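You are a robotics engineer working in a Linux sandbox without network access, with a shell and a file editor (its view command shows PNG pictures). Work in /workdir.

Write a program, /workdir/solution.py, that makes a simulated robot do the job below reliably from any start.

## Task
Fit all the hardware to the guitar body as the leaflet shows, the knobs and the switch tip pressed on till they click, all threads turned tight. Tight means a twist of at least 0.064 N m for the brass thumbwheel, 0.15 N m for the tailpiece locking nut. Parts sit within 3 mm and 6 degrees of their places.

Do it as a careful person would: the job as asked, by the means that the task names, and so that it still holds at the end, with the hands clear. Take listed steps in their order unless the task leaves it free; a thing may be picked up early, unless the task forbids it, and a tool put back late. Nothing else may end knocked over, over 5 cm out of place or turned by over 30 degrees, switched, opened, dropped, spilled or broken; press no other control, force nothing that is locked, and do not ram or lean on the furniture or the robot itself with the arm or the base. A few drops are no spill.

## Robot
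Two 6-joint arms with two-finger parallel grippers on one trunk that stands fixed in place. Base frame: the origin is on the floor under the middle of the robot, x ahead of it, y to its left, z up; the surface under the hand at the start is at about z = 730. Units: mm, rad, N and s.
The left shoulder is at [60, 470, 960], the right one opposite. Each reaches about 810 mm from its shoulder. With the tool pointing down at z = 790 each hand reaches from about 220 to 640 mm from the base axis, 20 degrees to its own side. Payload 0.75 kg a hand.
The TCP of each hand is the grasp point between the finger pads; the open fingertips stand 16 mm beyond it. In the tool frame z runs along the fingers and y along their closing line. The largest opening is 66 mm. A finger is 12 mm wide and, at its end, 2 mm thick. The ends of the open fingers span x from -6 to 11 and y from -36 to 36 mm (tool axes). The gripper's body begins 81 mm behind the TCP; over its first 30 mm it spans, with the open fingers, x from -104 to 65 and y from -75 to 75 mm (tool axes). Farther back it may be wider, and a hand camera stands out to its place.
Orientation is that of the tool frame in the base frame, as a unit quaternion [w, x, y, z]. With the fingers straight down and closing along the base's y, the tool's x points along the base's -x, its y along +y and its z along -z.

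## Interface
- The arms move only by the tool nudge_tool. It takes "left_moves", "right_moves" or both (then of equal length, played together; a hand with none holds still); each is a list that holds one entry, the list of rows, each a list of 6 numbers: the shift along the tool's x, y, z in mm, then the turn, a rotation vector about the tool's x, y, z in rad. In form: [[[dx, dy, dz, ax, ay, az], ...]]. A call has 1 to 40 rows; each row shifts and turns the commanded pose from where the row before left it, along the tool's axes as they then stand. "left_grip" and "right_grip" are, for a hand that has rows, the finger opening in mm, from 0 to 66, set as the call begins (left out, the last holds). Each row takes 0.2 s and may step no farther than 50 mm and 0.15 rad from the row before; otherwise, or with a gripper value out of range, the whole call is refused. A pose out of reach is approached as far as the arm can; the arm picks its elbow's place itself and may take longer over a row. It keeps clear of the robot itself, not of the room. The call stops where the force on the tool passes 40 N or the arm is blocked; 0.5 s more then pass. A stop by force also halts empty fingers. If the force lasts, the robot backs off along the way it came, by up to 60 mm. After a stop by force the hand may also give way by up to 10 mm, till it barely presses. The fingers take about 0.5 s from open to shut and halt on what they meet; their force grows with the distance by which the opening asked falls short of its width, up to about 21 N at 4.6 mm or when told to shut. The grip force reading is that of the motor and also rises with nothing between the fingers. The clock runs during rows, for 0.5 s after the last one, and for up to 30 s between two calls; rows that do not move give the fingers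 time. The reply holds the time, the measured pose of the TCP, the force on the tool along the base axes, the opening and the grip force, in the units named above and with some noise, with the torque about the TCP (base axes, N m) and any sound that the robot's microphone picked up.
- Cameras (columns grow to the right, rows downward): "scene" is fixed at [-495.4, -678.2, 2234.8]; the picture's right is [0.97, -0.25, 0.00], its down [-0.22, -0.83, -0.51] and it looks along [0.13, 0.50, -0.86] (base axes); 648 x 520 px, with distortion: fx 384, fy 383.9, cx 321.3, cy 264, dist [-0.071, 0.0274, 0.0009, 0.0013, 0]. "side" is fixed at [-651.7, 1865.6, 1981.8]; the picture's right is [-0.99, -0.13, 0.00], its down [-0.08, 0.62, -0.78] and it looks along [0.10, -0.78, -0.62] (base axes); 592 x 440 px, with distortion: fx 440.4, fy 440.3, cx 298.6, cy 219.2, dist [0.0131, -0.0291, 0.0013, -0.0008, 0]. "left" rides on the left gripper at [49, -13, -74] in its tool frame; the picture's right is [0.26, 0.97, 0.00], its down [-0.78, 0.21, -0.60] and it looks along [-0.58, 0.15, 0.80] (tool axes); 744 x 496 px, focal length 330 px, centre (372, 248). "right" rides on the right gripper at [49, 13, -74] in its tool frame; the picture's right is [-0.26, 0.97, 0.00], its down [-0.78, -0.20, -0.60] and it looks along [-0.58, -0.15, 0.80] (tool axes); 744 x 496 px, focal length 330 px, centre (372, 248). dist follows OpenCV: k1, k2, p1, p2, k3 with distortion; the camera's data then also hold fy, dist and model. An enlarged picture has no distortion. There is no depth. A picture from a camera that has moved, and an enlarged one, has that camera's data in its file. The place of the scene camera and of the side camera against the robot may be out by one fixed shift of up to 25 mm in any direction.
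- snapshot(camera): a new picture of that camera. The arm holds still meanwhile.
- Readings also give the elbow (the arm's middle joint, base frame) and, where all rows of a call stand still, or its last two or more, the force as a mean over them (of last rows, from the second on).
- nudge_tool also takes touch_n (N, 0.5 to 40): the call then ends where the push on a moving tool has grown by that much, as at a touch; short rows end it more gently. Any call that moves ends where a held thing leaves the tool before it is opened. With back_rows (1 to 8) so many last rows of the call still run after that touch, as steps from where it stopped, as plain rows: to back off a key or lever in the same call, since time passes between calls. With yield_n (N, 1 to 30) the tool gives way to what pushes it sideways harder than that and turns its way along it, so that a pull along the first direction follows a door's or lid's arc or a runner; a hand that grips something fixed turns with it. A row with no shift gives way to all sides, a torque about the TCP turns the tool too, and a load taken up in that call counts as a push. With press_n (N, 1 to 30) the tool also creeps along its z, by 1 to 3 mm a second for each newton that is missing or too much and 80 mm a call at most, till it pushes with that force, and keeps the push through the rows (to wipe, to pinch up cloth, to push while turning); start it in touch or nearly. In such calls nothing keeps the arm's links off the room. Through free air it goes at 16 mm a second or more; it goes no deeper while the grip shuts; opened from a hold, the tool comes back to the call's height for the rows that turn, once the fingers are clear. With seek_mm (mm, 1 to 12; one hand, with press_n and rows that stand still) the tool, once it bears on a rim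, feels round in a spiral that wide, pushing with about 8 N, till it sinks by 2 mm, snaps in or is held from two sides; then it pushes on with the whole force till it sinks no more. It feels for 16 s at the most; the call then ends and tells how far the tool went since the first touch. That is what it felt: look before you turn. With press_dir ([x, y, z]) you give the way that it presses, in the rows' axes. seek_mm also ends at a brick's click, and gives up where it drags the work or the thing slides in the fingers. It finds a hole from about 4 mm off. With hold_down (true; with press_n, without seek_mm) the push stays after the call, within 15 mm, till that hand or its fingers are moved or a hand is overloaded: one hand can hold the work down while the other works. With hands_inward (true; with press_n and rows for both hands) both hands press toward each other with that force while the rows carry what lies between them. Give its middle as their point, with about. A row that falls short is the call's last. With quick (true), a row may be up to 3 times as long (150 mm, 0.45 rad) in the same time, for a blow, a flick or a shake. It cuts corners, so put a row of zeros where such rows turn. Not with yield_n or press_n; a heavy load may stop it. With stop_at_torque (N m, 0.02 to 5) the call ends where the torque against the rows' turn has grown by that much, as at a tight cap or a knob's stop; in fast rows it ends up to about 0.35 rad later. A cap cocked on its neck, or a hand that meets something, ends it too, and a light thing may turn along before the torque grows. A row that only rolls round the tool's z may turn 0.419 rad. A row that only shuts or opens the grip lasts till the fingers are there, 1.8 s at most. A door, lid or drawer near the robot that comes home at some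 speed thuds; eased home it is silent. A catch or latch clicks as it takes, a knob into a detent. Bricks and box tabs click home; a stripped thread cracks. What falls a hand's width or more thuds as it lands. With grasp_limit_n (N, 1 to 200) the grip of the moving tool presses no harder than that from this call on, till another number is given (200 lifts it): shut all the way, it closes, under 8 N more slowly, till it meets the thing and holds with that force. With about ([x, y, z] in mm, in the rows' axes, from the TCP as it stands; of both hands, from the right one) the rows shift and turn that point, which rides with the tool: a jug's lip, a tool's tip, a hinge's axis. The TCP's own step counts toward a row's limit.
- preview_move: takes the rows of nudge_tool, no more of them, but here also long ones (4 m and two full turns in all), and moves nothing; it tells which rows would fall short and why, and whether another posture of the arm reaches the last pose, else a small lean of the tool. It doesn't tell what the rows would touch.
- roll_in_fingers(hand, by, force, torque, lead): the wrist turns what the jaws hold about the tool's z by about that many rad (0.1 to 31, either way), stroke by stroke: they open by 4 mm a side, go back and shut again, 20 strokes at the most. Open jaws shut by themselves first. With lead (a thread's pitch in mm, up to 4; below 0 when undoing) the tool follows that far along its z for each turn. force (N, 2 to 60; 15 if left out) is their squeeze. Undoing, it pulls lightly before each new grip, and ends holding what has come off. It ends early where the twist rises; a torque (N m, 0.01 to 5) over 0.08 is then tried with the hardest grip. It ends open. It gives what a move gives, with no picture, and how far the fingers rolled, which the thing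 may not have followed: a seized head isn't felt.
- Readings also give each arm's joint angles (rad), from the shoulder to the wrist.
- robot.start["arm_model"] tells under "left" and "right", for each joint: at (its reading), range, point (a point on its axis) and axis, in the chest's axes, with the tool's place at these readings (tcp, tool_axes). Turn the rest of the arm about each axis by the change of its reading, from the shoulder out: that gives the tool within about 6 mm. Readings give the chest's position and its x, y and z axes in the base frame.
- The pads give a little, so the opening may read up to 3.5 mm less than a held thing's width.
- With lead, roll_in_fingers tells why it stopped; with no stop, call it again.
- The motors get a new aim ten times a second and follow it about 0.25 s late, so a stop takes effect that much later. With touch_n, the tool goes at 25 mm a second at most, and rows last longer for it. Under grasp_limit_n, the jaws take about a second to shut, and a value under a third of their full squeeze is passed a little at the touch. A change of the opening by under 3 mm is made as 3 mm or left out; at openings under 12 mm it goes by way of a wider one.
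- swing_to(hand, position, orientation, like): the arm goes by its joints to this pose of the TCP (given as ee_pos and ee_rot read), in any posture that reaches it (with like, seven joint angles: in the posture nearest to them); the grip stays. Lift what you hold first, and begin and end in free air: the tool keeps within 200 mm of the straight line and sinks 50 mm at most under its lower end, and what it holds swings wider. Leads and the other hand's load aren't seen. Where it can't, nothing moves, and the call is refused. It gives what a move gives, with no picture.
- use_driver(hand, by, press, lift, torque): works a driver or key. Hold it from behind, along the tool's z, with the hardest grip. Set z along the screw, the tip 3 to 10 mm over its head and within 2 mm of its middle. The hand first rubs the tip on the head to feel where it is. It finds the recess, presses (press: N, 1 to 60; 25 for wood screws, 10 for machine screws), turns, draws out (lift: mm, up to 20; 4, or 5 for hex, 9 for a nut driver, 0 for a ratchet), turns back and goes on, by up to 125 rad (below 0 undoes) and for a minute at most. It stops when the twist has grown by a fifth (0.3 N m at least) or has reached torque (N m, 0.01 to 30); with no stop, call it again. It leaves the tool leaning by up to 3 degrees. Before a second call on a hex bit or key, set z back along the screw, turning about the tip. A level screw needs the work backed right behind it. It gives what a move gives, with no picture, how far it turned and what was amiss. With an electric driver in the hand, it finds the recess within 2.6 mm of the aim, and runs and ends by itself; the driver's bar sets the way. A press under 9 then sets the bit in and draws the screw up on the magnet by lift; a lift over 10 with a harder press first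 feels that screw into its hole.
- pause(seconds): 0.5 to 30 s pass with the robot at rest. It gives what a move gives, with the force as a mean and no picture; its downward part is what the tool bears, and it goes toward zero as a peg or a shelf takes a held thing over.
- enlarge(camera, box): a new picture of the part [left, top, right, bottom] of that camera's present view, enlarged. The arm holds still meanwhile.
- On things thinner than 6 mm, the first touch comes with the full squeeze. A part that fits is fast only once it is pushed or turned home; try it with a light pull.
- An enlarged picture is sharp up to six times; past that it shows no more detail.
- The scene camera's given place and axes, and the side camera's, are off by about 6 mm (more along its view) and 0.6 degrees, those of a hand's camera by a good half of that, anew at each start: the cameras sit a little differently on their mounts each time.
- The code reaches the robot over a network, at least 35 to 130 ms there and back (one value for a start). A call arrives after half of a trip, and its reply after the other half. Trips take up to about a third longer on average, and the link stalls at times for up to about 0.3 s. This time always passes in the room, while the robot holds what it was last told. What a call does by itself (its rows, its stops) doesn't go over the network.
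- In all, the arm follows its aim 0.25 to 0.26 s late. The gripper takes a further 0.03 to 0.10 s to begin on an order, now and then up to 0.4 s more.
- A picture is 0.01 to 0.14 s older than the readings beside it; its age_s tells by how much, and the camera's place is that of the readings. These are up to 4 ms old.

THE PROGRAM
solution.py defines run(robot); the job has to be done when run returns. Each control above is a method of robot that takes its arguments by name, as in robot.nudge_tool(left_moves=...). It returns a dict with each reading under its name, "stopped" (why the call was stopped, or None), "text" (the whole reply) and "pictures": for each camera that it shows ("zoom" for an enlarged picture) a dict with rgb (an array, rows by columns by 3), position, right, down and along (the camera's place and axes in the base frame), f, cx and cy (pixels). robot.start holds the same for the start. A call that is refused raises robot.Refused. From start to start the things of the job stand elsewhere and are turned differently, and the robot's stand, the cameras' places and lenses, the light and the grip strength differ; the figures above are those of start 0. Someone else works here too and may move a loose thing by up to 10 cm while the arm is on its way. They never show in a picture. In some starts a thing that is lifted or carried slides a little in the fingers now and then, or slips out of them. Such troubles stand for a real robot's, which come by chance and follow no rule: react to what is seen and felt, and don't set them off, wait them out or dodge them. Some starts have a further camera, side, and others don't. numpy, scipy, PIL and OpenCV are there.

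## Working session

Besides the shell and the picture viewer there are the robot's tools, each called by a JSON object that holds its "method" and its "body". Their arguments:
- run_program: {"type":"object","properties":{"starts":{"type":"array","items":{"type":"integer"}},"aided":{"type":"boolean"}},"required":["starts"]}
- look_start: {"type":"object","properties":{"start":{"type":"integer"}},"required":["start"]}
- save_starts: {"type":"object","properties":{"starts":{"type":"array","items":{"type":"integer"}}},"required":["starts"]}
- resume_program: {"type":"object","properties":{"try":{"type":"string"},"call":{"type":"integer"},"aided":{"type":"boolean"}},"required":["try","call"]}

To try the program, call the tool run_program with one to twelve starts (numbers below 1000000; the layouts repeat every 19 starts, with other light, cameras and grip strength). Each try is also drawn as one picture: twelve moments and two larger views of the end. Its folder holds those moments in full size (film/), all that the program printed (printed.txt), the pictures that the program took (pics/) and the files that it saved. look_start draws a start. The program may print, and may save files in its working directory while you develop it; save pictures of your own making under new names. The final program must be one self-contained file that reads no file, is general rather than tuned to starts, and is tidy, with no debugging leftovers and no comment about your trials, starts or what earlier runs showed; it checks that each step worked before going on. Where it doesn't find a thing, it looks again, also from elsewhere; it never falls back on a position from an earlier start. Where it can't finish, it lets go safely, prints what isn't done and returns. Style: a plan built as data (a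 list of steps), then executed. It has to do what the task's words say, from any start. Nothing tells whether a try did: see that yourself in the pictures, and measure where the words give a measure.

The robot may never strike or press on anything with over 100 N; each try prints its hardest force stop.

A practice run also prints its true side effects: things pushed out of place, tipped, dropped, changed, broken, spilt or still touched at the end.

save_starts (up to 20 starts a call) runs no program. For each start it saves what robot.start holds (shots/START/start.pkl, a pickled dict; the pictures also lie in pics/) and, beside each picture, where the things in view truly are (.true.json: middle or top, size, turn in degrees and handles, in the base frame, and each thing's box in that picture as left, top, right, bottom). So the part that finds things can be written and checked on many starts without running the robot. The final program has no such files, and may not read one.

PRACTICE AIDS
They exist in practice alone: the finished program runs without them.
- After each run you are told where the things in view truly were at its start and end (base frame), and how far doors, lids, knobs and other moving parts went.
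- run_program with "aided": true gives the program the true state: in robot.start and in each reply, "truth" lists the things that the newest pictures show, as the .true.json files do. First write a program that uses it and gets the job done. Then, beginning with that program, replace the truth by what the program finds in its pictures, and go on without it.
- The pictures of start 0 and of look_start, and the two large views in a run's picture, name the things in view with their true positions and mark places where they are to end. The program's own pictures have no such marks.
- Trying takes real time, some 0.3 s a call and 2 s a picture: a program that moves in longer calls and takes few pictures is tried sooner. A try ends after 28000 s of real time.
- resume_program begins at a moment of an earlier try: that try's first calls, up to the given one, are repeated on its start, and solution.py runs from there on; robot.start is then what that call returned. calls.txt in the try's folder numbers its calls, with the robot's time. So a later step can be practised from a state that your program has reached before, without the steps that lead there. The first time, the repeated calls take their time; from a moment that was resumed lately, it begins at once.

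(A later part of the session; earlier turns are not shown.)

```bash
cd /workdir; cat src/d_arm.py src/e_bench.py
```

```text
# ----------------------------------------------------------------------------
# One arm: its kinematics, what its readings are off by, and how its soft joints are led.
# ----------------------------------------------------------------------------
JOINTS = [0, 1, 3, 4, 5, 6]
DOWN = np.diag([-1.0, 1.0, -1.0])
LEAST_BEND = 0.36                                           # of the elbow; straighter is out of reach
FRICTION = np.array([5.3, 5, 5, 1.5, 1.2, 4.3]) * 1e-3      # how far an aim must lead an unloaded joint
LEAST_STEP = np.array([1.5, 1.5, 1.5, 0, 0, 1.5]) * 1e-3
DROOP = np.array([0, 40, 29, 150, 45, 0]) * 1e-6            # for each mm of the hand's lever
STIFFNESS = np.array([43, 265, 227, 10.4, 37, 10.4]) * 1e3  # N mm / rad
LOCAL_ERROR = np.array([0.9, 0.9, 0.7, 0.004, 0.004, 0.004])
# The robot keeps these balls about its hand off the plate that it stands on, and off its waists.
BALLS = np.array([(-4, 0, -19, 73), (-2, 39, -84, 72), (-2, -39, -84, 72), (-97, 0, -119, 50), (0, 0, -200, 77)])
PLATE_FRONT, PLATE_TOP, WAIST_RADIUS, WAIST_TOP = 147, 820, 72, 891


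def about_axis(k, a):
    """Rotation matrices about the k-th axis."""
    a = np.asarray(a, float)
    R = np.zeros(a.shape + (3, 3))
    i, j = (k + 1) % 3, (k + 2) % 3
    R[..., k, k] = 1
    R[..., i, i] = R[..., j, j] = np.cos(a)
    R[..., j, i] = np.sin(a)
    R[..., i, j] = -np.sin(a)
    return R


def pointing(azimuth, tilt):
    """Tool axes for fingers that lean from straight down toward an azimuth, closing level."""
    return about_axis(2, azimuth) @ about_axis(1, -np.asarray(tilt, float)) @ DOWN


def frame_of(picture):
    axes = np.array([picture["right"], picture["down"], picture["along"]]).T
    return pose(picture["position"], Rotation.from_matrix(axes).as_matrix())


class Chain:
    """Waist, shoulder, elbow and a ball wrist, with all angles counted right-handed."""

    def __init__(self, model, chest):
        point = np.array(model["point"])[JOINTS] + chest
        mirror = np.sign(model["axis"][0][2])
        self.sign = np.array([mirror, 1, 1, mirror, 1, mirror])
        self.start = np.array(model["at"])[JOINTS] * self.sign
        self.limits = np.sort(np.array(model["range"])[JOINTS] * self.sign[:, None], axis=1)
        self.shoulder = point[1]
        upper = (point[2] - point[1]) @ about_axis(2, self.start[0])
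        self.upper, self.crook = norm(upper), np.arctan2(upper[0], upper[2]) - self.start[1]
        self.fore, self.hand = norm(point[4] - point[2]), norm(np.array(model["tcp"]) + chest - point[4])
        self.keep_off = 12.0

    def links(self, q):
        """For one set of joint angles or many: the tool's pose, and each joint's axis and a point on it."""
        q = np.moveaxis(q, -1, 0)
        waist = about_axis(2, q[0])
        fore = waist @ about_axis(1, q[1] + q[2])
        rolled = fore @ about_axis(2, q[3])
        R = rolled @ about_axis(1, q[4]) @ about_axis(2, q[5])
        elbow = self.shoulder + self.upper * (waist @ about_axis(1, q[1] + self.crook))[..., 2]
        wrist = elbow + self.fore * fore[..., 2]
        axes = [EZ, waist[..., 1], waist[..., 1], fore[..., 2], rolled[..., 1], R[..., 2]]
        return poses_of(wrist + self.hand * R[..., 2], R), axes, [self.shoulder] * 2 + [elbow] + [wrist] * 3

    def forward(self, q):
        return self.links(q)[0]

    def jacobian(self, q, point=(0, 0, 0)):
        """How a point, given in the tool's frame, shifts and turns with each joint."""
        T, axes, points = self.links(q)
        return np.hstack([cross(axes, apply(T, point) - points), axes]).T

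    def inverse(self, T):
        """Joint angles for one pose or many; the elbow is straight where they are too far."""
        R = T[..., :3, :3]
        wrist = T[..., :3, 3] - self.hand * R[..., 2] - self.shoulder
        a, b = self.upper, self.fore
        bend = np.arccos(np.clip(((wrist ** 2).sum(-1) - a * a - b * b) / (2 * a * b), -1, 1))
        waist = np.arctan2(wrist[..., 1], wrist[..., 0])
        lean = (np.arctan2(np.hypot(wrist[..., 0], wrist[..., 1]), wrist[..., 2])
                - np.arctan2(b * np.sin(bend), a + b * np.cos(bend)))
        M = np.swapaxes(about_axis(2, waist) @ about_axis(1, lean + bend), -1, -2) @ R
        return np.stack([waist, lean - self.crook, bend + self.crook, np.arctan2(M[..., 1, 2], M[..., 0, 2]),
                         np.arccos(np.clip(M[..., 2, 2], -1, 1)), np.arctan2(M[..., 2, 1], -M[..., 2, 0])], -1)

    def room(self, q):
        """How far, in rad or 100 mm, joint angles are from a limit, a stretched posture or the robot itself."""
        inside = np.minimum(q - self.limits[:, 0], self.limits[:, 1] - q).min(-1) - 0.05
        x, y, z = np.moveaxis(carried(self.forward(q), BALLS[:, :3]), -1, 0)
        aside = np.hypot(x - self.shoulder[0], y - self.shoulder[1]) - WAIST_RADIUS
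        clear = np.minimum(np.hypot(short_of(PLATE_FRONT, x), short_of(PLATE_TOP, z)),
                           np.hypot(short_of(0, aside), short_of(WAIST_TOP, z))) - BALLS[:, 3]
        return np.minimum.reduce([inside, q[..., 2] - self.crook - LEAST_BEND, q[..., 4] - 0.3,
                                  1.5 - abs(q[..., 3]), (clear.min(-1) - self.keep_off) / 100])


class Arm:
    def __init__(self, robot, side):
        self.robot, self.side = robot, side
        self.chain = Chain(robot.start["arm_model"][side], np.array(robot.start["chest position"]).round(-1))
        self.q = self.chain.start.copy()                # as read
        self.aim = self.q.copy()                        # as commanded
        self.slack = np.zeros((2, 6))                   # learnt: more lead, going back and forth
        self.opening = robot.start[side + "_gripper_width"]
        self.force, self.torque, self.heard = np.zeros(3), np.zeros(3), ""
        self.held, self.awake, self.clicks = None, False, 0
        self.mount = inverse(self.chain.forward(self.q)) @ frame_of(robot.start["pictures"][side])
        self.given_mount = self.mount
        # The error of the readings: joint offsets, the base's place in the work frame, an
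        # offset of the tool, and a remainder that holds only near where it was seen.
        self.error = np.zeros(21)
        self.error[6:9] = -450, 0, -739
        self.cov = np.diag(np.r_[0.06, 0.015, 0.015, [0.05] * 3, 100, 100, 12,
                                 [0.8] * 3, [0.004] * 3, LOCAL_ERROR] ** 2)
        self.seen_at = self.q

    # -- Where the tool truly is

    def tool_at(self, q, error=None):
        e = self.error if error is None else error
        T = self.chain.forward(q + e[:6]) @ pose(e[9:12], rot(e[12:15]))
        return pose(T[:3, 3] + e[6:9] + e[15:18], rot(e[18:]) @ T[:3, :3])

    @property
    def tool(self):
        return self.tool_at(self.q)

    def joints_for(self, T):
        e, T = self.error, np.array(T)
        T[..., :3, 3] -= e[6:9] + e[15:18]
        T[..., :3, :3] = rot(-e[18:]) @ T[..., :3, :3]
        return self.chain.inverse(T @ inverse(pose(e[9:12], rot(e[12:15])))) - e[:6]

    def room(self, T):
        return self.chain.room(self.joints_for(T))

    def doubt(self):
        """Ages the remainder. Gives how the tool's pose hangs on the error, and its covariance."""
        keep = np.r_[np.ones(15), np.full(6, 0.97 * np.exp(-norm(self.q - self.seen_at) / 0.8))]
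        self.error, self.seen_at = self.error * keep, self.q
        self.cov = self.cov * np.outer(keep, keep) + np.diag((1 - keep ** 2) * np.r_[np.zeros(15), LOCAL_ERROR ** 2])
        T = self.tool
        H = np.array([gap(T, self.tool_at(self.q, self.error + 1e-5 * e)) for e in np.eye(21)]).T / 1e-5
        return H, H @ self.cov @ H.T

    def correct(self, H, prior, T, posterior):
        """Takes in that the tool was seen at pose T."""
        gain = self.cov @ H.T @ np.linalg.inv(prior)
        for _ in range(3):
            self.error = self.error + gain @ gap(self.tool, T)
        self.cov = self.cov - gain @ (prior - posterior) @ gain.T

    # -- Calls to the robot

    def read(self, reply):
        """Takes a reply's readings. Joints, elbow and tool together give finer angles than each."""
        value = {k[len(self.side) + 1:]: np.array(v) for k, v in reply.items() if k.startswith(self.side + "_")}
        q = value["joint angles"][JOINTS] * self.chain.sign
        T, axes, points = self.chain.links(q)
        measured = pose(value["ee_pos"], Rotation.from_quat(np.roll(value["ee_rot"], -1)).as_matrix())
        elbow = cross(axes, points[2] - np.array(points)).T * (np.arange(6) < 2)
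        noise = np.r_[[4e-4] * 6, [0.08] * 3, [8e-4] * 3, [0.08] * 3]
        A = np.vstack([np.eye(6), self.chain.jacobian(q), elbow]) / noise[:, None]
        b = np.r_[np.zeros(6), gap(T, measured), value["elbow"] - points[2]] / noise
        self.q = q + np.linalg.lstsq(A, b, rcond=None)[0]
        self.opening = float(value["gripper_width"])
        self.force = value.get("mean force", value["contact_force"])
        self.torque = value["wrist_torque"]
        self.heard = reply["text"]
        self.clicks += any(sound in reply["text"].partition("heard")[2] for sound in ("snap", "click"))
        return reply

    def rows_for(self, aims):
        rows, T = [], self.chain.forward(self.aim)
        for aim in aims:
            goal = self.chain.forward(aim)
            step = gap(T, goal)
            rolls = norm(step[:3]) < 1e-6 and norm(cross(step[3:], T[:3, 2])) < 1e-6
            count = int(max(norm(step[:3]) / 49, norm(step[3:]) / (0.41 if rolls else 0.148))) + 1
            for left in range(count, 0, -1):
                after = blend(T, goal, 1 / left)
                local = inverse(T) @ after
                rows.append(np.r_[local[:3, 3], rotvec(local[:3, :3])].tolist())
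                T = after
        return rows

    def send(self, aims, grip=None, **options):
        """Plays these aims as rows. Tells whether the call ended at the torque asked for."""
        rows = self.rows_for(aims)
        if grip is not None:
            options[self.side + "_grip"] = float(np.clip(grip, 0, 66))
        for first in range(0, len(rows), 40):
            reply = self.read(self.robot.nudge_tool(**{self.side + "_moves": [rows[first:first + 40]]}, **options))
            if reply["stopped"]:
                self.stand()
                if "stop_at_torque" in options and "torque" in reply["stopped"]:
                    return True
                raise Trouble(f"the {self.side} arm was stopped: {reply['stopped']}")
            if "out of reach" in reply["text"]:
                self.chain.keep_off += 6 * ("body" in reply["text"])
                self.stand()
                raise Trouble(f"the {self.side} arm fell short")
        self.aim = np.array(aims[-1])
        return False

    def swing(self, q):
        """Goes to these joint angles by an absolute command, so that the aim is known."""
        T = self.chain.forward(q)
        like = np.insert(q * self.chain.sign, 2, 0.0)
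        self.read(self.robot.swing_to(hand=self.side, position=T[:3, 3].tolist(), like=like.tolist(),
                                      orientation=np.roll(Rotation.from_matrix(T[:3, :3]).as_quat(), 1).tolist()))
        self.aim = np.array(q)

    def holding(self, q, way=0):
        """The aim that brings joints to these angles the given way, or holds them there at ease."""
        droop = DROOP * self.chain.jacobian(q, (0, 0, -130))[2]
        lead = FRICTION + 0.38 * abs(droop) + np.diff(self.slack, axis=0)[0] / 2
        return q + droop + self.slack.mean(0) + way * lead

    def stand(self):
        """Takes up again after a stop, which leaves the aim unknown."""
        self.aim = self.holding(self.q)
        with suppress(self.robot.Refused):
            self.swing(self.aim)

    def ease(self, grip=None):
        """Stops pushing."""
        self.send([self.holding(self.q)], grip)

    def grip(self, opening, force=200):
        self.send([self.aim], grip=opening, grasp_limit_n=force)

    # -- Moves

    def follow(self, path, grip=None, learn=0.2, **options):
        """Leads the joints through these angles, each by what its friction takes."""
        aims, last, way = [], self.q, np.zeros(6)
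        for q in path:
            moves = abs(q - last) > np.where(np.sign(q - last) == way, 0, LEAST_STEP)
            way, last = np.where(moves, np.sign(q - last), way), np.where(moves, q, last)
            aims.append(self.holding(last, way))
        if self.send(aims + aims[-1:], grip, **options):
            return True
        lesson = learn * np.clip(last - self.q, -0.01, 0.01) * np.array([way < 0, way > 0])
        self.slack = np.clip(self.slack + lesson, -0.007, 0.007)

    def line(self, T, step=12.0, about=(0, 0, 0)):
        """Joint angles along a straight way from here to pose T, easing out at its end."""
        pivot = pose(about)
        start, goal = self.tool @ pivot, T @ pivot
        way = gap(start, goal)
        count = int(np.ceil(1.5 * max(norm(way[:3]) / step, norm(way[3:]) / 0.13, 0.1)))
        shares = np.arange(1, count + 1) / count
        shares = 1.5 * shares - 0.5 * shares ** 3
        path = self.joints_for([blend(start, goal, s) @ inverse(pivot) for s in shares])
        if self.chain.room(path).min() < -0.2 or abs(np.diff(np.vstack([self.q, path]), axis=0)).max() > 1.0:
            raise Trouble(f"the {self.side} arm can't reach there")
        # The wrist makes up for waist and elbow moves that are too small to be made well.
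        idle = (abs(path - self.q).max(0) < 0.004) & np.array([1, 0, 1, 0, 0, 0], bool)
        J = self.chain.jacobian(self.q, about)[[0, 1, 2, 5]]
        path[:, ~idle] += (path - self.q)[:, idle] @ (np.linalg.pinv(J[:, ~idle]) @ J[:, idle]).T
        path[:, idle] = self.q[idle]
        return path

    def move(self, T, step=12.0, about=(0, 0, 0), **how):
        self.follow(self.line(T, step, about), **how)

    def roll(self, by, step=0.4, **options):
        """Turns the last joint alone."""
        count = int(abs(by) / step) + 1
        return self.send([self.aim + np.eye(6)[5] * by * k / count for k in range(1, count + 1)], **options)

    def press(self, force, about, steps=3):
        """Pushes down through a point of the tool with about this force."""
        bend = -force * self.chain.jacobian(self.q + self.error[:6], about)[2] / STIFFNESS
        aim = self.holding(self.q, np.tanh(bend / 0.002)) + bend
        self.send([self.aim + (aim - self.aim) * k / steps for k in range(1, steps + 1)] + [aim])

    # -- Pictures

    def view(self, box=None, f=None):
        """A picture of the hand's camera, posed in the work frame, with the fingers masked."""
        if box is None:
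            picture = self.robot.snapshot(camera=self.side)["pictures"][self.side]
        else:
            picture = self.robot.enlarge(camera=self.side, box=box)["pictures"]["zoom"]
        view = View(picture, self.mount, min(f / picture["f"], 1.0) if f else 1.0)
        view.hidden = view.mask(finger_solids(self.opening), view.f / 130)
        view.T = self.tool @ self.mount
        return view

    def calibrate_mount(self, picture):
        """Finds how the camera sits on the hand from where it sees the open fingers. Tells how well it fits."""
        view, E, fits = View(picture, self.given_mount), finger_edges(self.opening), []
        for nearer in (0, -4, 4, -8, 8, -12, 12):
            guess = pose(view.T[:3, 2] * nearer)
            shift, _ = best_shift(view, moved(E, guess), 36)
            guess = shifted(guess, view.T[:3, :3] @ np.r_[shift, 0] * 100 / view.f)
            fits.append(fit_edges([view], E, guess, [5] * 3 + [0.004] * 3, (10, 5, 3, 2, 2), mean=np.eye(4), noise=0.5))
        fit = max(fits, key=lambda f: f.support)
        self.mount = view.T = inverse(fit.T) @ self.given_mount
        view.hidden = view.mask(finger_solids(66), 18)
        self.open_view = view
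        return fit.support


# ----------------------------------------------------------------------------
# What is known of the bench: the parts' poses, and a height map of everything on it.
# ----------------------------------------------------------------------------
MAP_CORNER, MAP_SIZE = np.array([-340, -660]), (760, 1320)
LEAFLET_X = 222


@dataclass(eq=False)
class Part:
    kind: Kind
    T: np.ndarray               # in the work frame; in the tool's frame while it is held
    colour: str = ""
    fitted: bool = False
    oriented: bool = False      # whether it is known which end has the hole
    merit: float = 0.0          # how well it was recognised

    @property
    def middle(self):
        return apply(self.T, self.kind.middle)


def paint(heights, points, z):
    corners = np.round((np.asarray(points)[:, :2] - MAP_CORNER)[:, ::-1] * 8).astype(np.int32)
    cv2.fillPoly(heights, [corners], float(z), shift=3)


def height_at(heights, points):
    i, j = np.moveaxis(np.round(points[..., :2] - MAP_CORNER).astype(int), -1, 0)
    return heights[np.clip(i, 0, MAP_SIZE[0] - 1), np.clip(j, 0, MAP_SIZE[1] - 1)]


def widened(heights, by):
    return cv2.dilate(heights, cv2.getStructuringElement(cv2.MORPH_ELLIPSE, (2 * by + 1, 2 * by + 1)))


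def bare_heights():
    heights = np.full(MAP_SIZE, TABLE, np.float32)
    x0, x1, y0, y1 = BOARD
    paint(heights, rounded_box(x1 - x0, y1 - y0, 8)[0] + ((x0 + x1) / 2, (y0 + y1) / 2, 0), 0)
    paint(heights, binding(200)[0], TOP)
    for xy in CAVITIES:
        paint(heights, rounded_box(71, 39, 2)[0] + (*xy, 0), FLOOR)
    for x, y, length, width in BARS:
        paint(heights, rounded_box(length, width, 0.1)[0] + (x, y, 0), 7)
    for xy in PEGS:
        paint(heights, circle((*xy, 0), 5), 7)
    pins = [(POSTS, 6, 1.5), (POSTS, 2.5, 20.5), (STUDS, 7, 3), (STUDS, 3, 22),
            (VOLUME_POTS + TONE_POTS, 6, 2.6), (VOLUME_POTS + TONE_POTS, 3, 12),
            ([SWITCH], 16, 1), ([SWITCH], 7, 5), ([SWITCH], 1.8, 17)]
    for places, radius, height in pins:
        for xy in places:
            paint(heights, circle((*xy, 0), radius), TOP + height)
    heights[LEAFLET_X - MAP_CORNER[0]:] = 300
    return heights


BARE = bare_heights()


class Bench:
    def __init__(self):
        self.parts = []

    def heights(self, without=None, loose=True):
        heights = BARE.copy()
        for part in self.parts:
            if part is not without and (loose or part.fitted):
                own = np.full(MAP_SIZE, TABLE, np.float32)
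                corners = apply(part.T, part.kind.corners)
                paint(own, cv2.convexHull(corners[:, :2].astype(np.float32))[:, 0], corners[:, 2].max())
                heights = np.maximum(heights, own)
        return heights

    def in_sight(self, points, eye, without=None):
        """Which points nothing on the bench hides from the eye."""
        rises = np.array([1.5, 3, 4.5, 6, 8, 10, 12.5, 15, 18, 21, 25, 30, 36, 43, 50])
        way = eye - points
        on_way = points[:, None] + way[:, None] * rises[:, None] / np.maximum(way[:, None, 2:], 1)
        return (height_at(self.heights(without), on_way) < on_way[..., 2]).all(1)
```

```bash
cd /workdir; cat src/f_sight.py src/g_travel.py src/i_grasp.py; cat dev/y1.py
```

```text
# ----------------------------------------------------------------------------
# Seeing: where a hand is against the guitar, and where a part is.
# ----------------------------------------------------------------------------
def find_guitar(view):
    """Searches a picture from high up for the guitar on its board; gives its pose as seen."""
    least = view.image.min(2)
    red, green, blue = np.moveaxis(view.image / (view.image.mean(2, keepdims=True) + 20), 2, 0)
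    cues = np.clip(np.dstack([(least - cv2.morphologyEx(least, cv2.MORPH_OPEN, np.ones((9, 9)))) / 60,
                              ((green + blue) / 2 - red) / 0.2 * (green > 0.8 * blue),
                              (red - blue) / 0.4 - 1]), 0, 1).astype(np.float32)
    cell, half, span, eye = 4.0, np.array([300, 450]), 200, view.T[:3, 3]
    x, y = np.meshgrid(*[np.arange(-h - span, h + span, cell / 2) for h in half], indexing="ij")
    grid = np.dstack([x, y, np.full_like(x, TOP)])
    uv = view.project(grid)
    seen = view.sees(uv.reshape(-1, 2)).reshape(x.shape) & (view.depth(grid) > 20)
    above = cv2.resize(view.sample(uv, cues) * seen[..., None], None, fx=0.5, fy=0.5, interpolation=cv2.INTER_AREA)
    x0, x1, y0, y1 = BOARD
    body = binding(200)[0][:, :2]
    board = eye[:2] + (np.array([(x0, y0), (x1, y0), (x1, y1), (x0, y1)]) - eye[:2]) * (eye[2] - TOP) / eye[2]
    best = -np.inf, None
    for yaw, scale in product(np.arange(-16, 17, 4) * DEG, (0.9, 0.95, 1.0, 1.05, 1.1)):
        R = about_axis(2, yaw)
        outline, slab = [((p @ R[:2, :2].T * scale + half) / cell)[:, ::-1].round().astype(np.int32)
                         for p in (body, board)]
        white, teal, warm = np.zeros((3, *(2 * half / cell).astype(int)), np.float32)
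        cv2.polylines(white, [outline], False, 8)
        cv2.fillPoly(teal, [slab], 0.08)
        cv2.fillPoly(teal, [outline], -0.04)
        cv2.fillPoly(warm, [outline], 0.05)
        ridge = cv2.GaussianBlur(white, (0, 0), 1.8) - cv2.GaussianBlur(white, (0, 0), 5)
        pattern = np.dstack([ridge, teal - 0.04, warm - 0.02])
        _, score, _, (j, i) = cv2.minMaxLoc(cv2.matchTemplate(above, pattern, cv2.TM_CCORR))
        if score > best[0]:
            middle = np.array([i * cell - span, j * cell - span, TOP])
            best = score, pose(eye + (middle - eye) / scale - TOP * EZ, R)
    return best[1]


def look(arm, bench, search=False):
    """Takes a picture and corrects from the guitar's edges in it where the hand is thought to be."""
    H, prior = arm.doubt()
    view, tool = arm.view(), arm.tool
    mask = view.mask([apply(tool @ arm.held.T, arm.held.kind.corners)], 6, view.hidden) if arm.held else view.hidden
    guess = find_guitar(view) if search else np.eye(4)
    eye = apply(inverse(guess), view.T[:3, 3])
    sight = eye - GUITAR_EDGES[:, :3]
    resolved = (sight[:, 2] > (sight ** 2).sum(1) / 900) | (GUITAR_EDGES[:, 2] < FLOOR) | search
    E = GUITAR_EDGES[resolved & bench.in_sight(GUITAR_EDGES[:, :3], eye)]
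    spread = np.sqrt(np.diag(prior))
    reach = 3 * view.f * (spread[:3].max() / max(view.T[2, 3] - TOP, 60) + spread[3:].max())
    fits = []
    for widen in (1, 2.5):
        rounds = [r for r in (25, 25, 16, 10, 6, 4) if r <= max(reach * widen, 6)] + [3, 2]
        fits.append(fit_edges([view], E, guess, np.linalg.inv(prior * widen ** 2), rounds, [mask],
                              tool[:3, 3], np.eye(4)))
        if fits[-1].support > 0.8:
            break
    fit = max(fits, key=lambda f: f.support)
    view.located = fit.support > 0.6 and fit.count >= 25
    if view.located:
        arm.correct(H, prior, inverse(fit.T) @ tool, fit.cov)
        view.T = arm.tool @ arm.mount
    view.fit, view.E, view.used = fit, E, mask
    return view


def close_up(arm, points):
    """An enlarged picture of the region of these points, given in the tool's frame; 4 pixels to a mm."""
    camera = (points - arm.mount[:3, 3]) @ arm.mount[:3, :3]
    uv = 330 * camera[:, :2] / np.maximum(camera[:, 2:], 10) + (372, 248)
    whole = np.array([744, 496])
    size = whole * np.clip(((np.ptp(uv, axis=0) + 30) / whole).max(), 0.28, 0.9)
    corner = np.clip((uv.min(0) + uv.max(0) - size) / 2, 0, whole - size)
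    return arm.view([int(v) for v in np.r_[corner, corner + size]], 4.0 * camera[:, 2].mean())


# ----------------------------------------------------------------------------
# Getting about, and looking round.
# ----------------------------------------------------------------------------
CRUISE = 88.0       # a hand on its way keeps all of itself and its load above this


def hand_points(arm):
    points = [finger_points(66), finger_points(0), BODY_POINTS]
    return np.vstack(points + ([apply(arm.held.T, arm.held.kind.corners)] if arm.held else []))


def raised(arm, T):
    """Pose T, lifted to cruising height and drawn in if that takes it out of reach."""
    T = shifted(T, max(CRUISE - apply(T, hand_points(arm))[:, 2].min(), 0) * EZ)
    out = apply(T, -arm.chain.hand * EZ) - arm.chain.shoulder - arm.error[6:9]
    return shifted(T, -max(norm(out) - 0.987 * (arm.chain.upper + arm.chain.fore), 0) * unit(out * (1, 1, 0)))


def rise(arm):
    T = raised(arm, arm.tool)
    if T[2, 3] > arm.tool[2, 3] + 8:
        arm.move(T, 20, learn=0.1)


def travel(arm, T, grip=None):
    """Rises, goes across by the joints, and ends at or above pose T."""
    rise(arm)
    T = raised(arm, T)
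    turn = arm.joints_for(T) - arm.q
    count = int(1.5 * max(abs(turn).max() / 0.14, norm(gap(arm.tool, T)[:3]) / 45)) + 1
    shares = np.arange(1, count + 1) / count
    path = [arm.q + turn * s * s * (3 - 2 * s) for s in shares]
    lifted = arm.joints_for([raised(arm, arm.tool_at(q)) for q in path])
    arm.follow([high if abs(high - q).max() < 0.6 else q for q, high in zip(path, lifted)], grip, learn=0.1)


def effort(arm, q):
    return abs(q - arm.q) @ np.array([1, 1, 1, 0.5, 0.5, 0.3])


def viewpoints(arm, targets, distance):
    """Poses within reach from which the camera sees a target clear of the fingers, and their cost."""
    ray = arm.mount[:3, :3] @ unit([0, -50, 330])
    azimuth, lean = np.meshgrid(np.arange(16) * np.pi / 8, [-0.25, 0, 0.25, 0.5, 0.7])
    axes = pointing(azimuth.ravel(), lean.ravel()) @ rot(turn_onto(ray, EZ))
    poses = poses_of(np.reshape(targets, (-1, 1, 3)) - axes @ (distance * ray + arm.mount[:3, 3]), axes).reshape(-1, 4, 4)
    points, sight = carried(poses, hand_points(arm)[::3]), poses[:, :3, :3] @ ray
    poses[:, :3, 3] += sight * (np.maximum(CRUISE - points[..., 2].min(1), 0) / sight[:, 2])[:, None]
    q = arm.joints_for(poses)
    fine = (arm.chain.room(q) > 0.1) & (points[..., 0].max(1) < LEAFLET_X - 30)
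    return poses[fine], sight[fine], 0.15 * effort(arm, q[fine])


def unhidden(places, eyes):
    """Whether the guitar leaves the way from places to eyes free."""
    rays = eyes - places
    return height_at(BARE, places + rays * np.maximum(TOP - 1 - places[..., 2:], 0) / rays[..., 2:]) < np.maximum(
        TOP - 1, places[..., 2] + 1)


def covered(arm, poses, places):
    """For each pose of the tool, which places its camera would see well, with the fingers open."""
    eyes = (poses @ arm.mount)[:, None, :3, 3]
    uv = arm.open_view.project((places - eyes) @ poses[:, :3, :3] + arm.mount[:3, 3])
    free = arm.open_view.sees(uv.reshape(-1, 2), border=25).reshape(uv.shape[:2])
    return free & (unit(eyes - places)[..., 2] > 0.75) & unhidden(places, eyes)


def tour(arm, bench, places, distance=230):
    """Looks at these places from above, and gives the pictures."""
    places, views = np.c_[places, height_at(BARE, places)], []
    while len(places):
        poses, sight, cost = viewpoints(arm, places[::len(places) // 25 + 1], distance)
        seen = covered(arm, poses, places)
        if not seen.any():
            break
        best = int((seen.mean(1) * (1.2 - cost.clip(0, 1) * 0.4 - (1 + sight[:, 2]))).argmax())
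        travel(arm, poses[best], grip=66)
        views.append(look(arm, bench))
        places = places[~seen[best]]
    return views


def peer(arm, bench, middle, radius, way):
    """An enlarged picture of a place, looking as nearly as can be in the given direction."""
    poses, sight, cost = viewpoints(arm, middle, 170)
    if not len(poses):
        raise Trouble(f"the {arm.side} hand can't look at {middle.round()}")
    hidden = ~unhidden(middle - 4 * EZ, (poses @ arm.mount)[:, :3, 3])
    travel(arm, poses[(cost - 6 * sight @ unit(way) + 3 * hidden).argmin()], grip=66)
    look(arm, bench)
    return close_up(arm, apply(inverse(arm.tool), middle + radius * np.vstack([np.eye(3), -np.eye(3)])))


def grid(x0, x1, y0, y1, step):
    return np.array(list(product(np.arange(x0, x1 + 0.1, step), np.arange(y0, y1 + 0.1, step))))


def parked(arm):
    return arm.chain.inverse(pose((300, 400 * np.sign(arm.chain.shoulder[1]), 1000), pointing(0, 0)))


def park(arm):
    travel(arm, arm.tool_at(parked(arm)))


def wake(arm, bench):
    """Finds the guitar with this hand's camera, and learns from it what the readings are off by."""
    side = np.sign(arm.chain.shoulder[1])
    for x, y, lean in ((350, 110, 0.05), (400, 60, 0.35), (420, 220, 0.1), (300, 20, 0.3)):
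        arm.swing(arm.chain.inverse(pose((x, side * y, 1070), pointing(-0.3 * side, lean))))
        if look(arm, bench, search=True).located:
            break
    else:
        raise Trouble(f"the {arm.side} hand's camera doesn't find the guitar")
    for distance, roll, pitch in ((300, 0.7, 1.2), (250, -0.6, 1.5), (200, 0.3, 0.8), (200, 1.6, 1.2)):
        poses, _, cost = viewpoints(arm, (-30, 50 * side, TOP), distance)
        q = arm.joints_for(poses)
        travel(arm, poses[(abs(q[:, 5] - side * roll) + abs(q[:, 4] - pitch) + cost).argmin()])
        look(arm, bench)
    arm.awake = True


# ----------------------------------------------------------------------------
# Planning how to hold a part, and where to set it down if one hold won't bring it home.
# ----------------------------------------------------------------------------
HOVER = 32.0            # a hand takes its last look from this far above a part
GAPS = (16, 10, 6)      # how much wider than a part the fingers open, as there is room
MOVE_COST = 2.0
NOTCH = 7.5 * DEG       # a stroke goes in such steps


def side_hold(tilt, low):
    """The tool's pose on an upright part, with the fingers' lowest corner this far up its side."""
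    R = pointing(0, tilt)
    anchor = R @ (PAD_X + 3.9 * np.tanh(tilt / 0.5), 0, FINGER_END)
    lowest = min((R @ (PAD_X + 4.9 * s, 0, FINGER_END))[2] for s in PAIR)
    return pose((-anchor[0], 0, low - lowest), R)


def poke(tilt):
    """The tool's pose with the lowest corner of the shut fingers on a point."""
    R = pointing(0, tilt)
    return pose(-min((R @ (PAD_X + 4.6 * s, 0, FINGER_END) for s in PAIR), key=lambda p: p[2]), R)


def backed_off(poses):
    """The tool's poses from which it takes its last look before it goes to these."""
    return poses_of(poses[..., :3, 3] + HOVER * unit(EZ - poses[..., :3, 2]), poses[..., :3, :3])


def cap_hold(kind, tilt, depth):
    """The tool's pose on a cap, from any side, with the fingers' ends this far past its middle."""
    R = pointing(0, tilt)
    return pose(kind.middle + np.cos(tilt) * EZ - R @ (PAD_X, 0, FINGER_END - depth), R)


def holds(kind):
    """The ways to hold a part, as poses of the tool in its frame, and what each costs."""
    if kind in CAPS:
        found = [(cap_hold(kind, a * DEG, depth), cost)
                 for a in range(-180, 180, 5) for depth, cost in ((3.5, 0), (1.5, 0.3))]
    else:
        found = [(side_hold(a * DEG, kind.low), 0) for a in range(-50, 51, 5)]
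    return map(np.array, zip(*found))


def spins(kind):
    """The turns about its upright axis that leave a part as it is."""
    return poses_of(np.zeros(3), about_axis(2, np.arange(0, 360, 15 if kind.round else 180) * DEG))


def squared(kind, T, across):
    """A round part's pose, spun about its axis so that its y points across."""
    x = cross(across, T[:3, 2])
    if not kind.round or norm(x) < 0.03:
        return T
    return pose(T[:3, 3], np.c_[unit(x), cross(T[:3, 2], unit(x)), T[:3, 2]])


class Space:
    """The room that the things on the bench leave to a hand that works on a part."""

    def __init__(self, bench, part, width=None):
        self.width = part.kind.width if width is None else width
        self.ground = bench.heights(part)
        self.near, self.far = widened(self.ground, 1), widened(self.ground, 13)

    def clearance(self, poses, points, heights):
        points = carried(poses, points)
        return (points[..., 2] - height_at(heights, points)).min(-1)

    def finger_costs(self, poses):
        """For each gap, what it costs to bring the fingers to these poses and to open them so."""
        costs, clear = [], self.clearance(poses, finger_points(self.width), self.near)
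        for k, extra in enumerate(GAPS[::-1]):
            clear = np.minimum(clear, self.clearance(poses, finger_points(self.width + extra), self.near))
            costs.append(np.where(clear > -2, 1.5 * short_of(clear, 0.6), np.inf) + (0.9, 0.3, 0)[k])
        return np.array(costs[::-1])

    def opening(self, T):
        return self.width + GAPS[self.finger_costs(T).argmin()]

    def costs(self, arm, poses):
        """How awkward these poses of the tool are for an arm; infinite where it can't take them."""
        shape, poses = poses.shape[:-2], poses.reshape(-1, 4, 4)
        costs = np.full(len(poses), np.inf)
        index = np.flatnonzero((abs(poses[:, 2, 1]) < 0.5) & (poses[:, 2, 2] < -0.55))
        room = np.minimum(arm.room(poses[index]), arm.room(pose(HOVER * EZ) @ poses[index]))
        index, room = index[room > -0.1], room[room > -0.1]
        room = np.minimum(room, arm.room(backed_off(poses[index])) + 0.05)
        index, room = index[room > -0.1], room[room > -0.1]
        body = self.clearance(poses[index], BODY_POINTS, self.far)
        index, room, body = index[body > 1], room[body > 1], body[body > 1]
        R = poses[index, :3, :3]
        costs[index] = (self.finger_costs(poses[index]).min(0) + 1.5 * short_of(room, 0.25) + 20 * short_of(room, 0)
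                        + 0.03 * short_of(body, 20) + 0.3 * short_of(body, 7) + 10 * R[:, 2, 1] ** 2
                        + 2.2 * (1 + R[:, 2, 2]) + 0.4 * (1 + R[:, 2] @ arm.mount[:3, 2]))
        return costs.reshape(shape)

    def stages(self, kind):
        """Poses in which a part can be set down on the guitar or the board, and what each costs."""
        free = sum(cv2.distanceTransform((self.ground == z).astype(np.uint8), cv2.DIST_L2, 3) for z in (0, TOP))
        ways = [about_axis(2, a * DEG) for a in range(0, 180, 180 if kind.round else 15)]
        ways += [about_axis(2, a * DEG) @ ON_SIDE for a in range(0, 360, 20) if kind in CAPS]
        found = []
        while (room := free.max() - kind.width / 2) > (12 if kind.round else 2):
            cell = np.unravel_index(free.argmax(), free.shape)
            place = np.r_[MAP_CORNER + cell, self.ground[cell]]
            paint(free, circle(place, 45 if kind.round else 22), 0)
            for R in ways:
                lies = R[2, 2] < 0.5
                T = pose(place + lies * (EZ * kind.width / 2 - R @ kind.middle), R)
                under, beside = (height_at(self.ground, apply(T, p)) - place[2]
                                 for p in (0.75 * kind.points, kind.points + 6 * kind.normals))
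                if not under.any() and beside.max() <= 0:
                    found.append((T, 0.3 * lies + 0.02 * (1 + lies) * short_of(room, 25)))
        return found


def best_stop(arm, space, stops, costs):
    """The cheapest of these poses for the part that an arm holds, spun as suits it best; and its index."""
    poses = stops[:, None] @ spins(arm.held.kind)
    total = space.costs(arm, poses @ inverse(arm.held.T)) + costs[:, None]
    best = np.unravel_index(total.argmin(), total.shape)
    if np.isinf(total[best]):
        raise Trouble(f"the {arm.held.kind.name} can't be put down as it is held")
    return poses[best], best[0]


class Route:
    """The cheapest way for a part from where it lies to its seat: which arm takes it first, and how."""

    def __init__(self, arms, bench, part, seat):
        self.kind, self.space = part.kind, Space(bench, part)
        self.plan(arms, part, [(seat, 0)])
        if self.cost > 2 * MOVE_COST + 0.5:
            self.plan(arms, part, [(seat, 0)] + self.space.stages(part.kind))
        if np.isinf(self.cost):
            raise Trouble(f"no hand can bring the {part.kind.name} at {part.middle.round()} to its place")

    def plan(self, arms, part, stops):
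        stops, stop_costs = map(np.array, zip(*stops))
        ways, way_costs = holds(self.kind)
        ways = spins(self.kind) @ ways[:, None]
        costs = np.array([[self.space.costs(arm, T @ ways).min(1) for arm in arms] for T in stops])
        self.stops, self.rest = stops, np.r_[0, np.full(len(stops) - 1, np.inf)]
        for _ in range(4):
            onward = (costs + self.rest[:, None, None]).min(0) + way_costs + MOVE_COST
            self.rest[1:] = ((costs + onward).min((1, 2)) + stop_costs)[1:]
        # A long part at the end of the reach may be taken with the pads a little askew to its sides.
        skews = np.array([0] if self.kind.round else range(-12, 13, 2)) * DEG
        start = squared(self.kind, part.T, cross(EZ, part.T[:3, 2]))
        start = np.array([turned(start, a * start[:3, 0], part.middle) @ ways for a in skews])
        total = (np.array([self.space.costs(arm, start) for arm in arms]) + onward[:, None, :, None]
                 + (1.5 * (skews != 0) + 12 * abs(skews))[:, None, None])
        first = np.unravel_index(total.argmin(), total.shape)
        self.cost, self.arm, self.tool = total[first], arms[first[0]], start[first[1:]]

    def next_stop(self):
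        """Where the part that is now held goes: its pose there, and whether that is its seat."""
        T, index = best_stop(self.arm, self.space, self.stops, self.rest)
        return T, index == 0


def stroke(arms, space, part, lows):
    """The arm and the tool's poses, in order, of the longest sweep that turns a part down its thread."""
    turns = poses_of(np.zeros(3), about_axis(2, -np.arange(0, 4 * np.pi, NOTCH)))
    best = 0, None, None
    for arm, tilt, low in product(arms, range(-35, 46, 5), lows):
        poses = pose(part.T[:3, 3]) @ turns @ side_hold(tilt * DEG, low)
        costs, q = space.costs(arm, poses), arm.joints_for(poses)
        fine = ((costs < 3) & (arm.chain.room(q) > 0.02) & (space.finger_costs(poses)[:2].min(0) < 1)
                & (abs(q - np.roll(q, 1, axis=0)).max(1) < 0.35))
        ends = np.flatnonzero(np.diff(np.r_[0, fine, 0]))
        for first, last in ends.reshape(-1, 2):
            worth = min(last - first, 30) ** 0.5 / (1 + costs[first:last].mean() + 0.2 * (low - lows[0]))
            if last - first > 4 and worth + 1e-3 * (last - first) > best[0]:
                best = worth + 1e-3 * (last - first), arm, poses[first:last]
    if best[1] is None:
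        raise Trouble(f"no hand can turn the {part.kind.name}")
    return best[1:]


VERBOSE = False
def r1(v, n=1): return np.round(np.asarray(v, float), n).tolist()
def tl(T): return int(round(np.degrees(np.arccos(np.clip(-T[2,2],-1,1)))*(1 if T[2,0]<0 else -1)))
ROB = []
def say(*a): print(f'[{ROB[0].n} {ROB[0].t:.0f}s]', *a, file=DETAIL, flush=True)
DETAIL = open('detail.txt', 'a')
def over(name, z, kind, T): overlay(f'{z.pic:03d}{name}', z, [(moved(kind.edges(apply(inverse(T), z.T[:3,3]), .25), T), (0,255,0), None)])
def tr(kind):
    rep = next((e[4] for e in LOG[::-1] if e[0] == 'call'), {}); a = ARMS[0]
    if not rep.get('truth') or kind is None: return ''
    c = CENTRE[START % 19]; p = held_at(a)[:2, 3] if a.held else a.tool[:2, 3]
    t = [(norm(np.array(t['centre'][:2]) - c - p), t) for t in rep['truth'] if kind.name in t['name']]
    if not t: return 'T-'
    t = min(t, key=lambda x: x[0])[1]
    return 'T%s t%d' % (r1(np.array(t['centre']) - (*c, 739 + (kind.height + kind.crown) / 2)), t['tilt'])
CENTRE = {k: v for ks, v in [((0,), (449,-50)), ((1,4,10,14,18), (449,50)), ((2,), (499,0)), ((3,8,9), (549,0)), ((5,), (499,-50)), ((6,11,12,15), (449,0)), ((7,), (449,100)), ((13,), (499,100)), ((16,), (499,50)), ((17,), (549,100))] for k in ks}
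ARMS = [None]; KIND = [None]; START = int(os.getcwd().split('start')[1].split('_')[0])
def wrapf(name, after=None, before=None, cls=None):
    f = getattr(cls, name) if cls else globals()[name]
    def g(*a, **k):
        b = before(*a, **k) if before else None
        r = f(*a, **k)
        if after: after(r, b, *a, **k)
        return r
    setattr(cls, name, g) if cls else globals().__setitem__(name, g)
def _ch(r, b, arm):
    z, f = r; d = gap(b, arm.held.T); say('  hold', r1(d[:3]), r1(np.degrees(d[3:])), 'sup %.2f' % f.support, 'w', arm.opening, 'p', z.pic, r1(held_at(arm)[:3, 3]), tr(arm.held.kind)); over('hold', z, arm.held.kind, f.T)
wrapf('check_hold', _ch, lambda arm: arm.held.T.copy())
def _fp(r, b, views, kind, T, ground, reaches):
    if reaches[0] == 10: say('  seen', kind.name, r1(r.middle), r1(r.T[:3,2],2), 'merit %.2f' % r.merit, 'p', views[0].pic); over('seen', views[0], kind, r.T)
wrapf('fit_part', _fp)
def _id(r, b, views, middle, g):
    say('  identify', r1(middle), '->', r.colour, r.kind.name, r1(r.middle), r1(r.T[:3,2],2), '%.2f' % r.merit, [s and round(float(s),2) for s in hole_signs(views, r)])
    for v in views: over('id', v, r.kind, r.T)
wrapf('identify', _id)
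wrapf('pick', None, lambda route, bench, part: say(' PICK', part.kind.name, r1(part.middle), route.arm.side, 'tilt', tl(route.tool), 'cost %.1f' % route.cost))
wrapf('set_down', None, lambda arm, bench, T: say(' STAGE', r1(T[:3,3]), r1(T[:3,2],2), 'tilt', tl(T @ inverse(arm.held.T))))
wrapf('insert', None, lambda arm, bench, T, *e: say(' INSERT', 'tilt', tl(T @ inverse(arm.held.T))))
wrapf('reach', lambda r, b, arm, T, about=PAD, *a, **k: say('  reach', r1(apply(arm.tool, about) - apply(T, about)), 'n', ROB[0].n - b), lambda *a, **k: ROB[0].n)
wrapf('bring', lambda r, b, arm, T, *a, **k: say('   bring', r1(T[:3,3]), 'miss', r1(held_at(arm)[:3,3] - T[:3,3]), 'z %.1f' % held_at(arm)[2,3], 'Fz %.0f' % arm.force[2], 'CLICK' * arm.clicks, tr(KIND[0])))
wrapf('press', lambda r, b, arm, force, about, *a: say('   press', force, r1(apply(arm.tool, about)), 'F', r1(arm.force,0), 'CLICK' * arm.clicks, tr(KIND[0])), cls=Arm)
def _me(r, b, job, step, part):
    z, f, off = job.dev; say('  measure', r1(off[:3]), r1(np.degrees(off[3:])), 'sup %.2f' % f.support, r, 'p', z.pic, tr(KIND[0])); over('meas', z, part.kind, f.T)
wrapf('measure', _me, cls=Job)
wrapf('tamp', lambda r, b, job, part, point, force: say('  tamp', r1(point), force, '-> %.1f' % r), cls=Job)
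wrapf('search', lambda r, b, job, *a: say(' SEARCH', [(p.kind.name[-5:], r1(p.middle,0), round(float(p.merit),2)) for p in job.bench.parts if p not in b], 'missing', [k.name for k,_ in job.missing()]), lambda job, *a: list(job.bench.parts), cls=Job)
wrapf('stroke', lambda r, b, *a: say(' STROKE', r[0].side, 'tilt', tl(r[1][0]), 'deg', 7.5 * (len(r[1]) - 1)))
def _fit(job, step): say('STEP', step); keep_state(job); KIND[0] = step.kind
def keep_state(job): _P(open(f'state{ROB[0].n}.pkl', 'wb')).dump(job)
wrapf('fit', None, _fit, cls=Job)
class Done(Exception): pass
TROUBLES = []
def _rec(job):
    e = __import__('sys').exc_info()[1]; say('RECOVER', e); TROUBLES.append(e)
    if len(TROUBLES) > MAXT or sum('to be found' in str(t) for t in TROUBLES) > 0: raise Done('guard')
wrapf('recover', None, _rec, cls=Job)
MAXT = 4
def _guard(arm, *a, **k):
    ARMS[0] = arm
    if time.time() - T0 > CAP or os.path.exists('/workdir/STOP'): raise Done('time')
T0, CAP = time.time(), 2400
wrapf('send', None, _guard, cls=Arm)
def devstroke(job, arm, stopped, k, by, z, step):
    say('   stroke', 'STOP' * bool(stopped), 'k', k, 'turns %.2f' % by, 'z %.1f' % z, 'pad', r1(apply(arm.tool, PAD) - (*step.place, 0)), 'M', r1(arm.torque, 2), 'F', r1(arm.force, 0), 'w', arm.opening, sounds(arm)[:2])
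Job.devstroke = devstroke
def devprobe(job, arm, poses, at, z, wide):
    if not PROBE: return
    descend(arm, at(poses[0], z - 0.5)); arm.grip(0); out = [round(float(arm.torque @ arm.tool[:3, 2]), 2)]; g = arm.heard.split(arm.side + '_gripper_force:')[1].split()[0]
    for k in range(1, 8):
        arm.follow(arm.joints_for([at(blend(poses[0], poses[2], k / 10), z - 0.5)]), learn=0); out.append(round(float(arm.torque @ arm.tool[:3, 2]), 2))
    say('   probe', out, 'grip', g, sounds(arm)[:2]); arm.ease(grip=wide)
Job.devprobe = devprobe; PROBE = True
def _ga(r, b, job, step, z):
    v, f = job.dev; say('   gauge %.1f -> %.1f' % (z, r), r1(f.T[:3,3] - (*step.place, 0)), 'sup %.2f' % f.support, 'p', v.pic, tr(KIND[0]))
    if f.support < 0.6: over('gauge', v, step.kind, f.T)
wrapf('gauge', _ga, cls=Job)
def _rd(r, b, arm, reply):
    h = reply['text'].partition('heard')[2].split('\n')[0]
    if h: say('   HEARD', h[:80])
wrapf('read', _rd, cls=Arm)
_look2 = look
def look(arm, bench, search=False):
    T = arm.tool; v = _look2(arm, bench, search); d = gap(T, arm.tool)
    say('  look', arm.side[0], 'p', v.pic, 'sup %.2f' % v.fit.support, 'n', v.fit.count, r1(d[:3]), 'sd', r1(np.sqrt(np.diag(v.fit.cov))[:3], 2), '' if v.located else 'NOT LOCATED'); return v
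_print = print
def print(*a, **k):
    if 'file' not in k and str(a[0]).startswith('  look'): return
    _print(*a, **k)
SUBSETS = [range(17), (0,1,2), (9,10,11), (16,12,14), (3,4,5,6,7,8)]
def _fit2(job, step):
    if len(PLAN) - len(job.left_to_do) >= job.count: raise Done
wrapf('fit', None, _fit2, cls=Job)
def run(robot):
    ROB.append(Tap(robot)); s = START; t0 = time.time()
    sub = list(SUBSETS[(s // 19) % 5 if s < 1000 else 0])
    try:
        job = Job(ROB[0], [PLAN[k] for k in sub + [k for k in range(17) if k not in sub]]); job.count = len(sub); job.work()
        print('left:', [str(x) for x in job.left_to_do][:2])
    except Done as e: print('ended', e)
    except Exception: traceback.print_exc(limit=-3, file=__import__('sys').stdout)
    print('rss', __import__('resource').getrusage(0).ru_maxrss // 1024, 'calls', ROB[0].n, 'pics', ROB[0].pic, 't', ROB[0].t, 'real %.0f' % (time.time() - t0), 'cpu %.0f' % time.process_time()); save_log()
```

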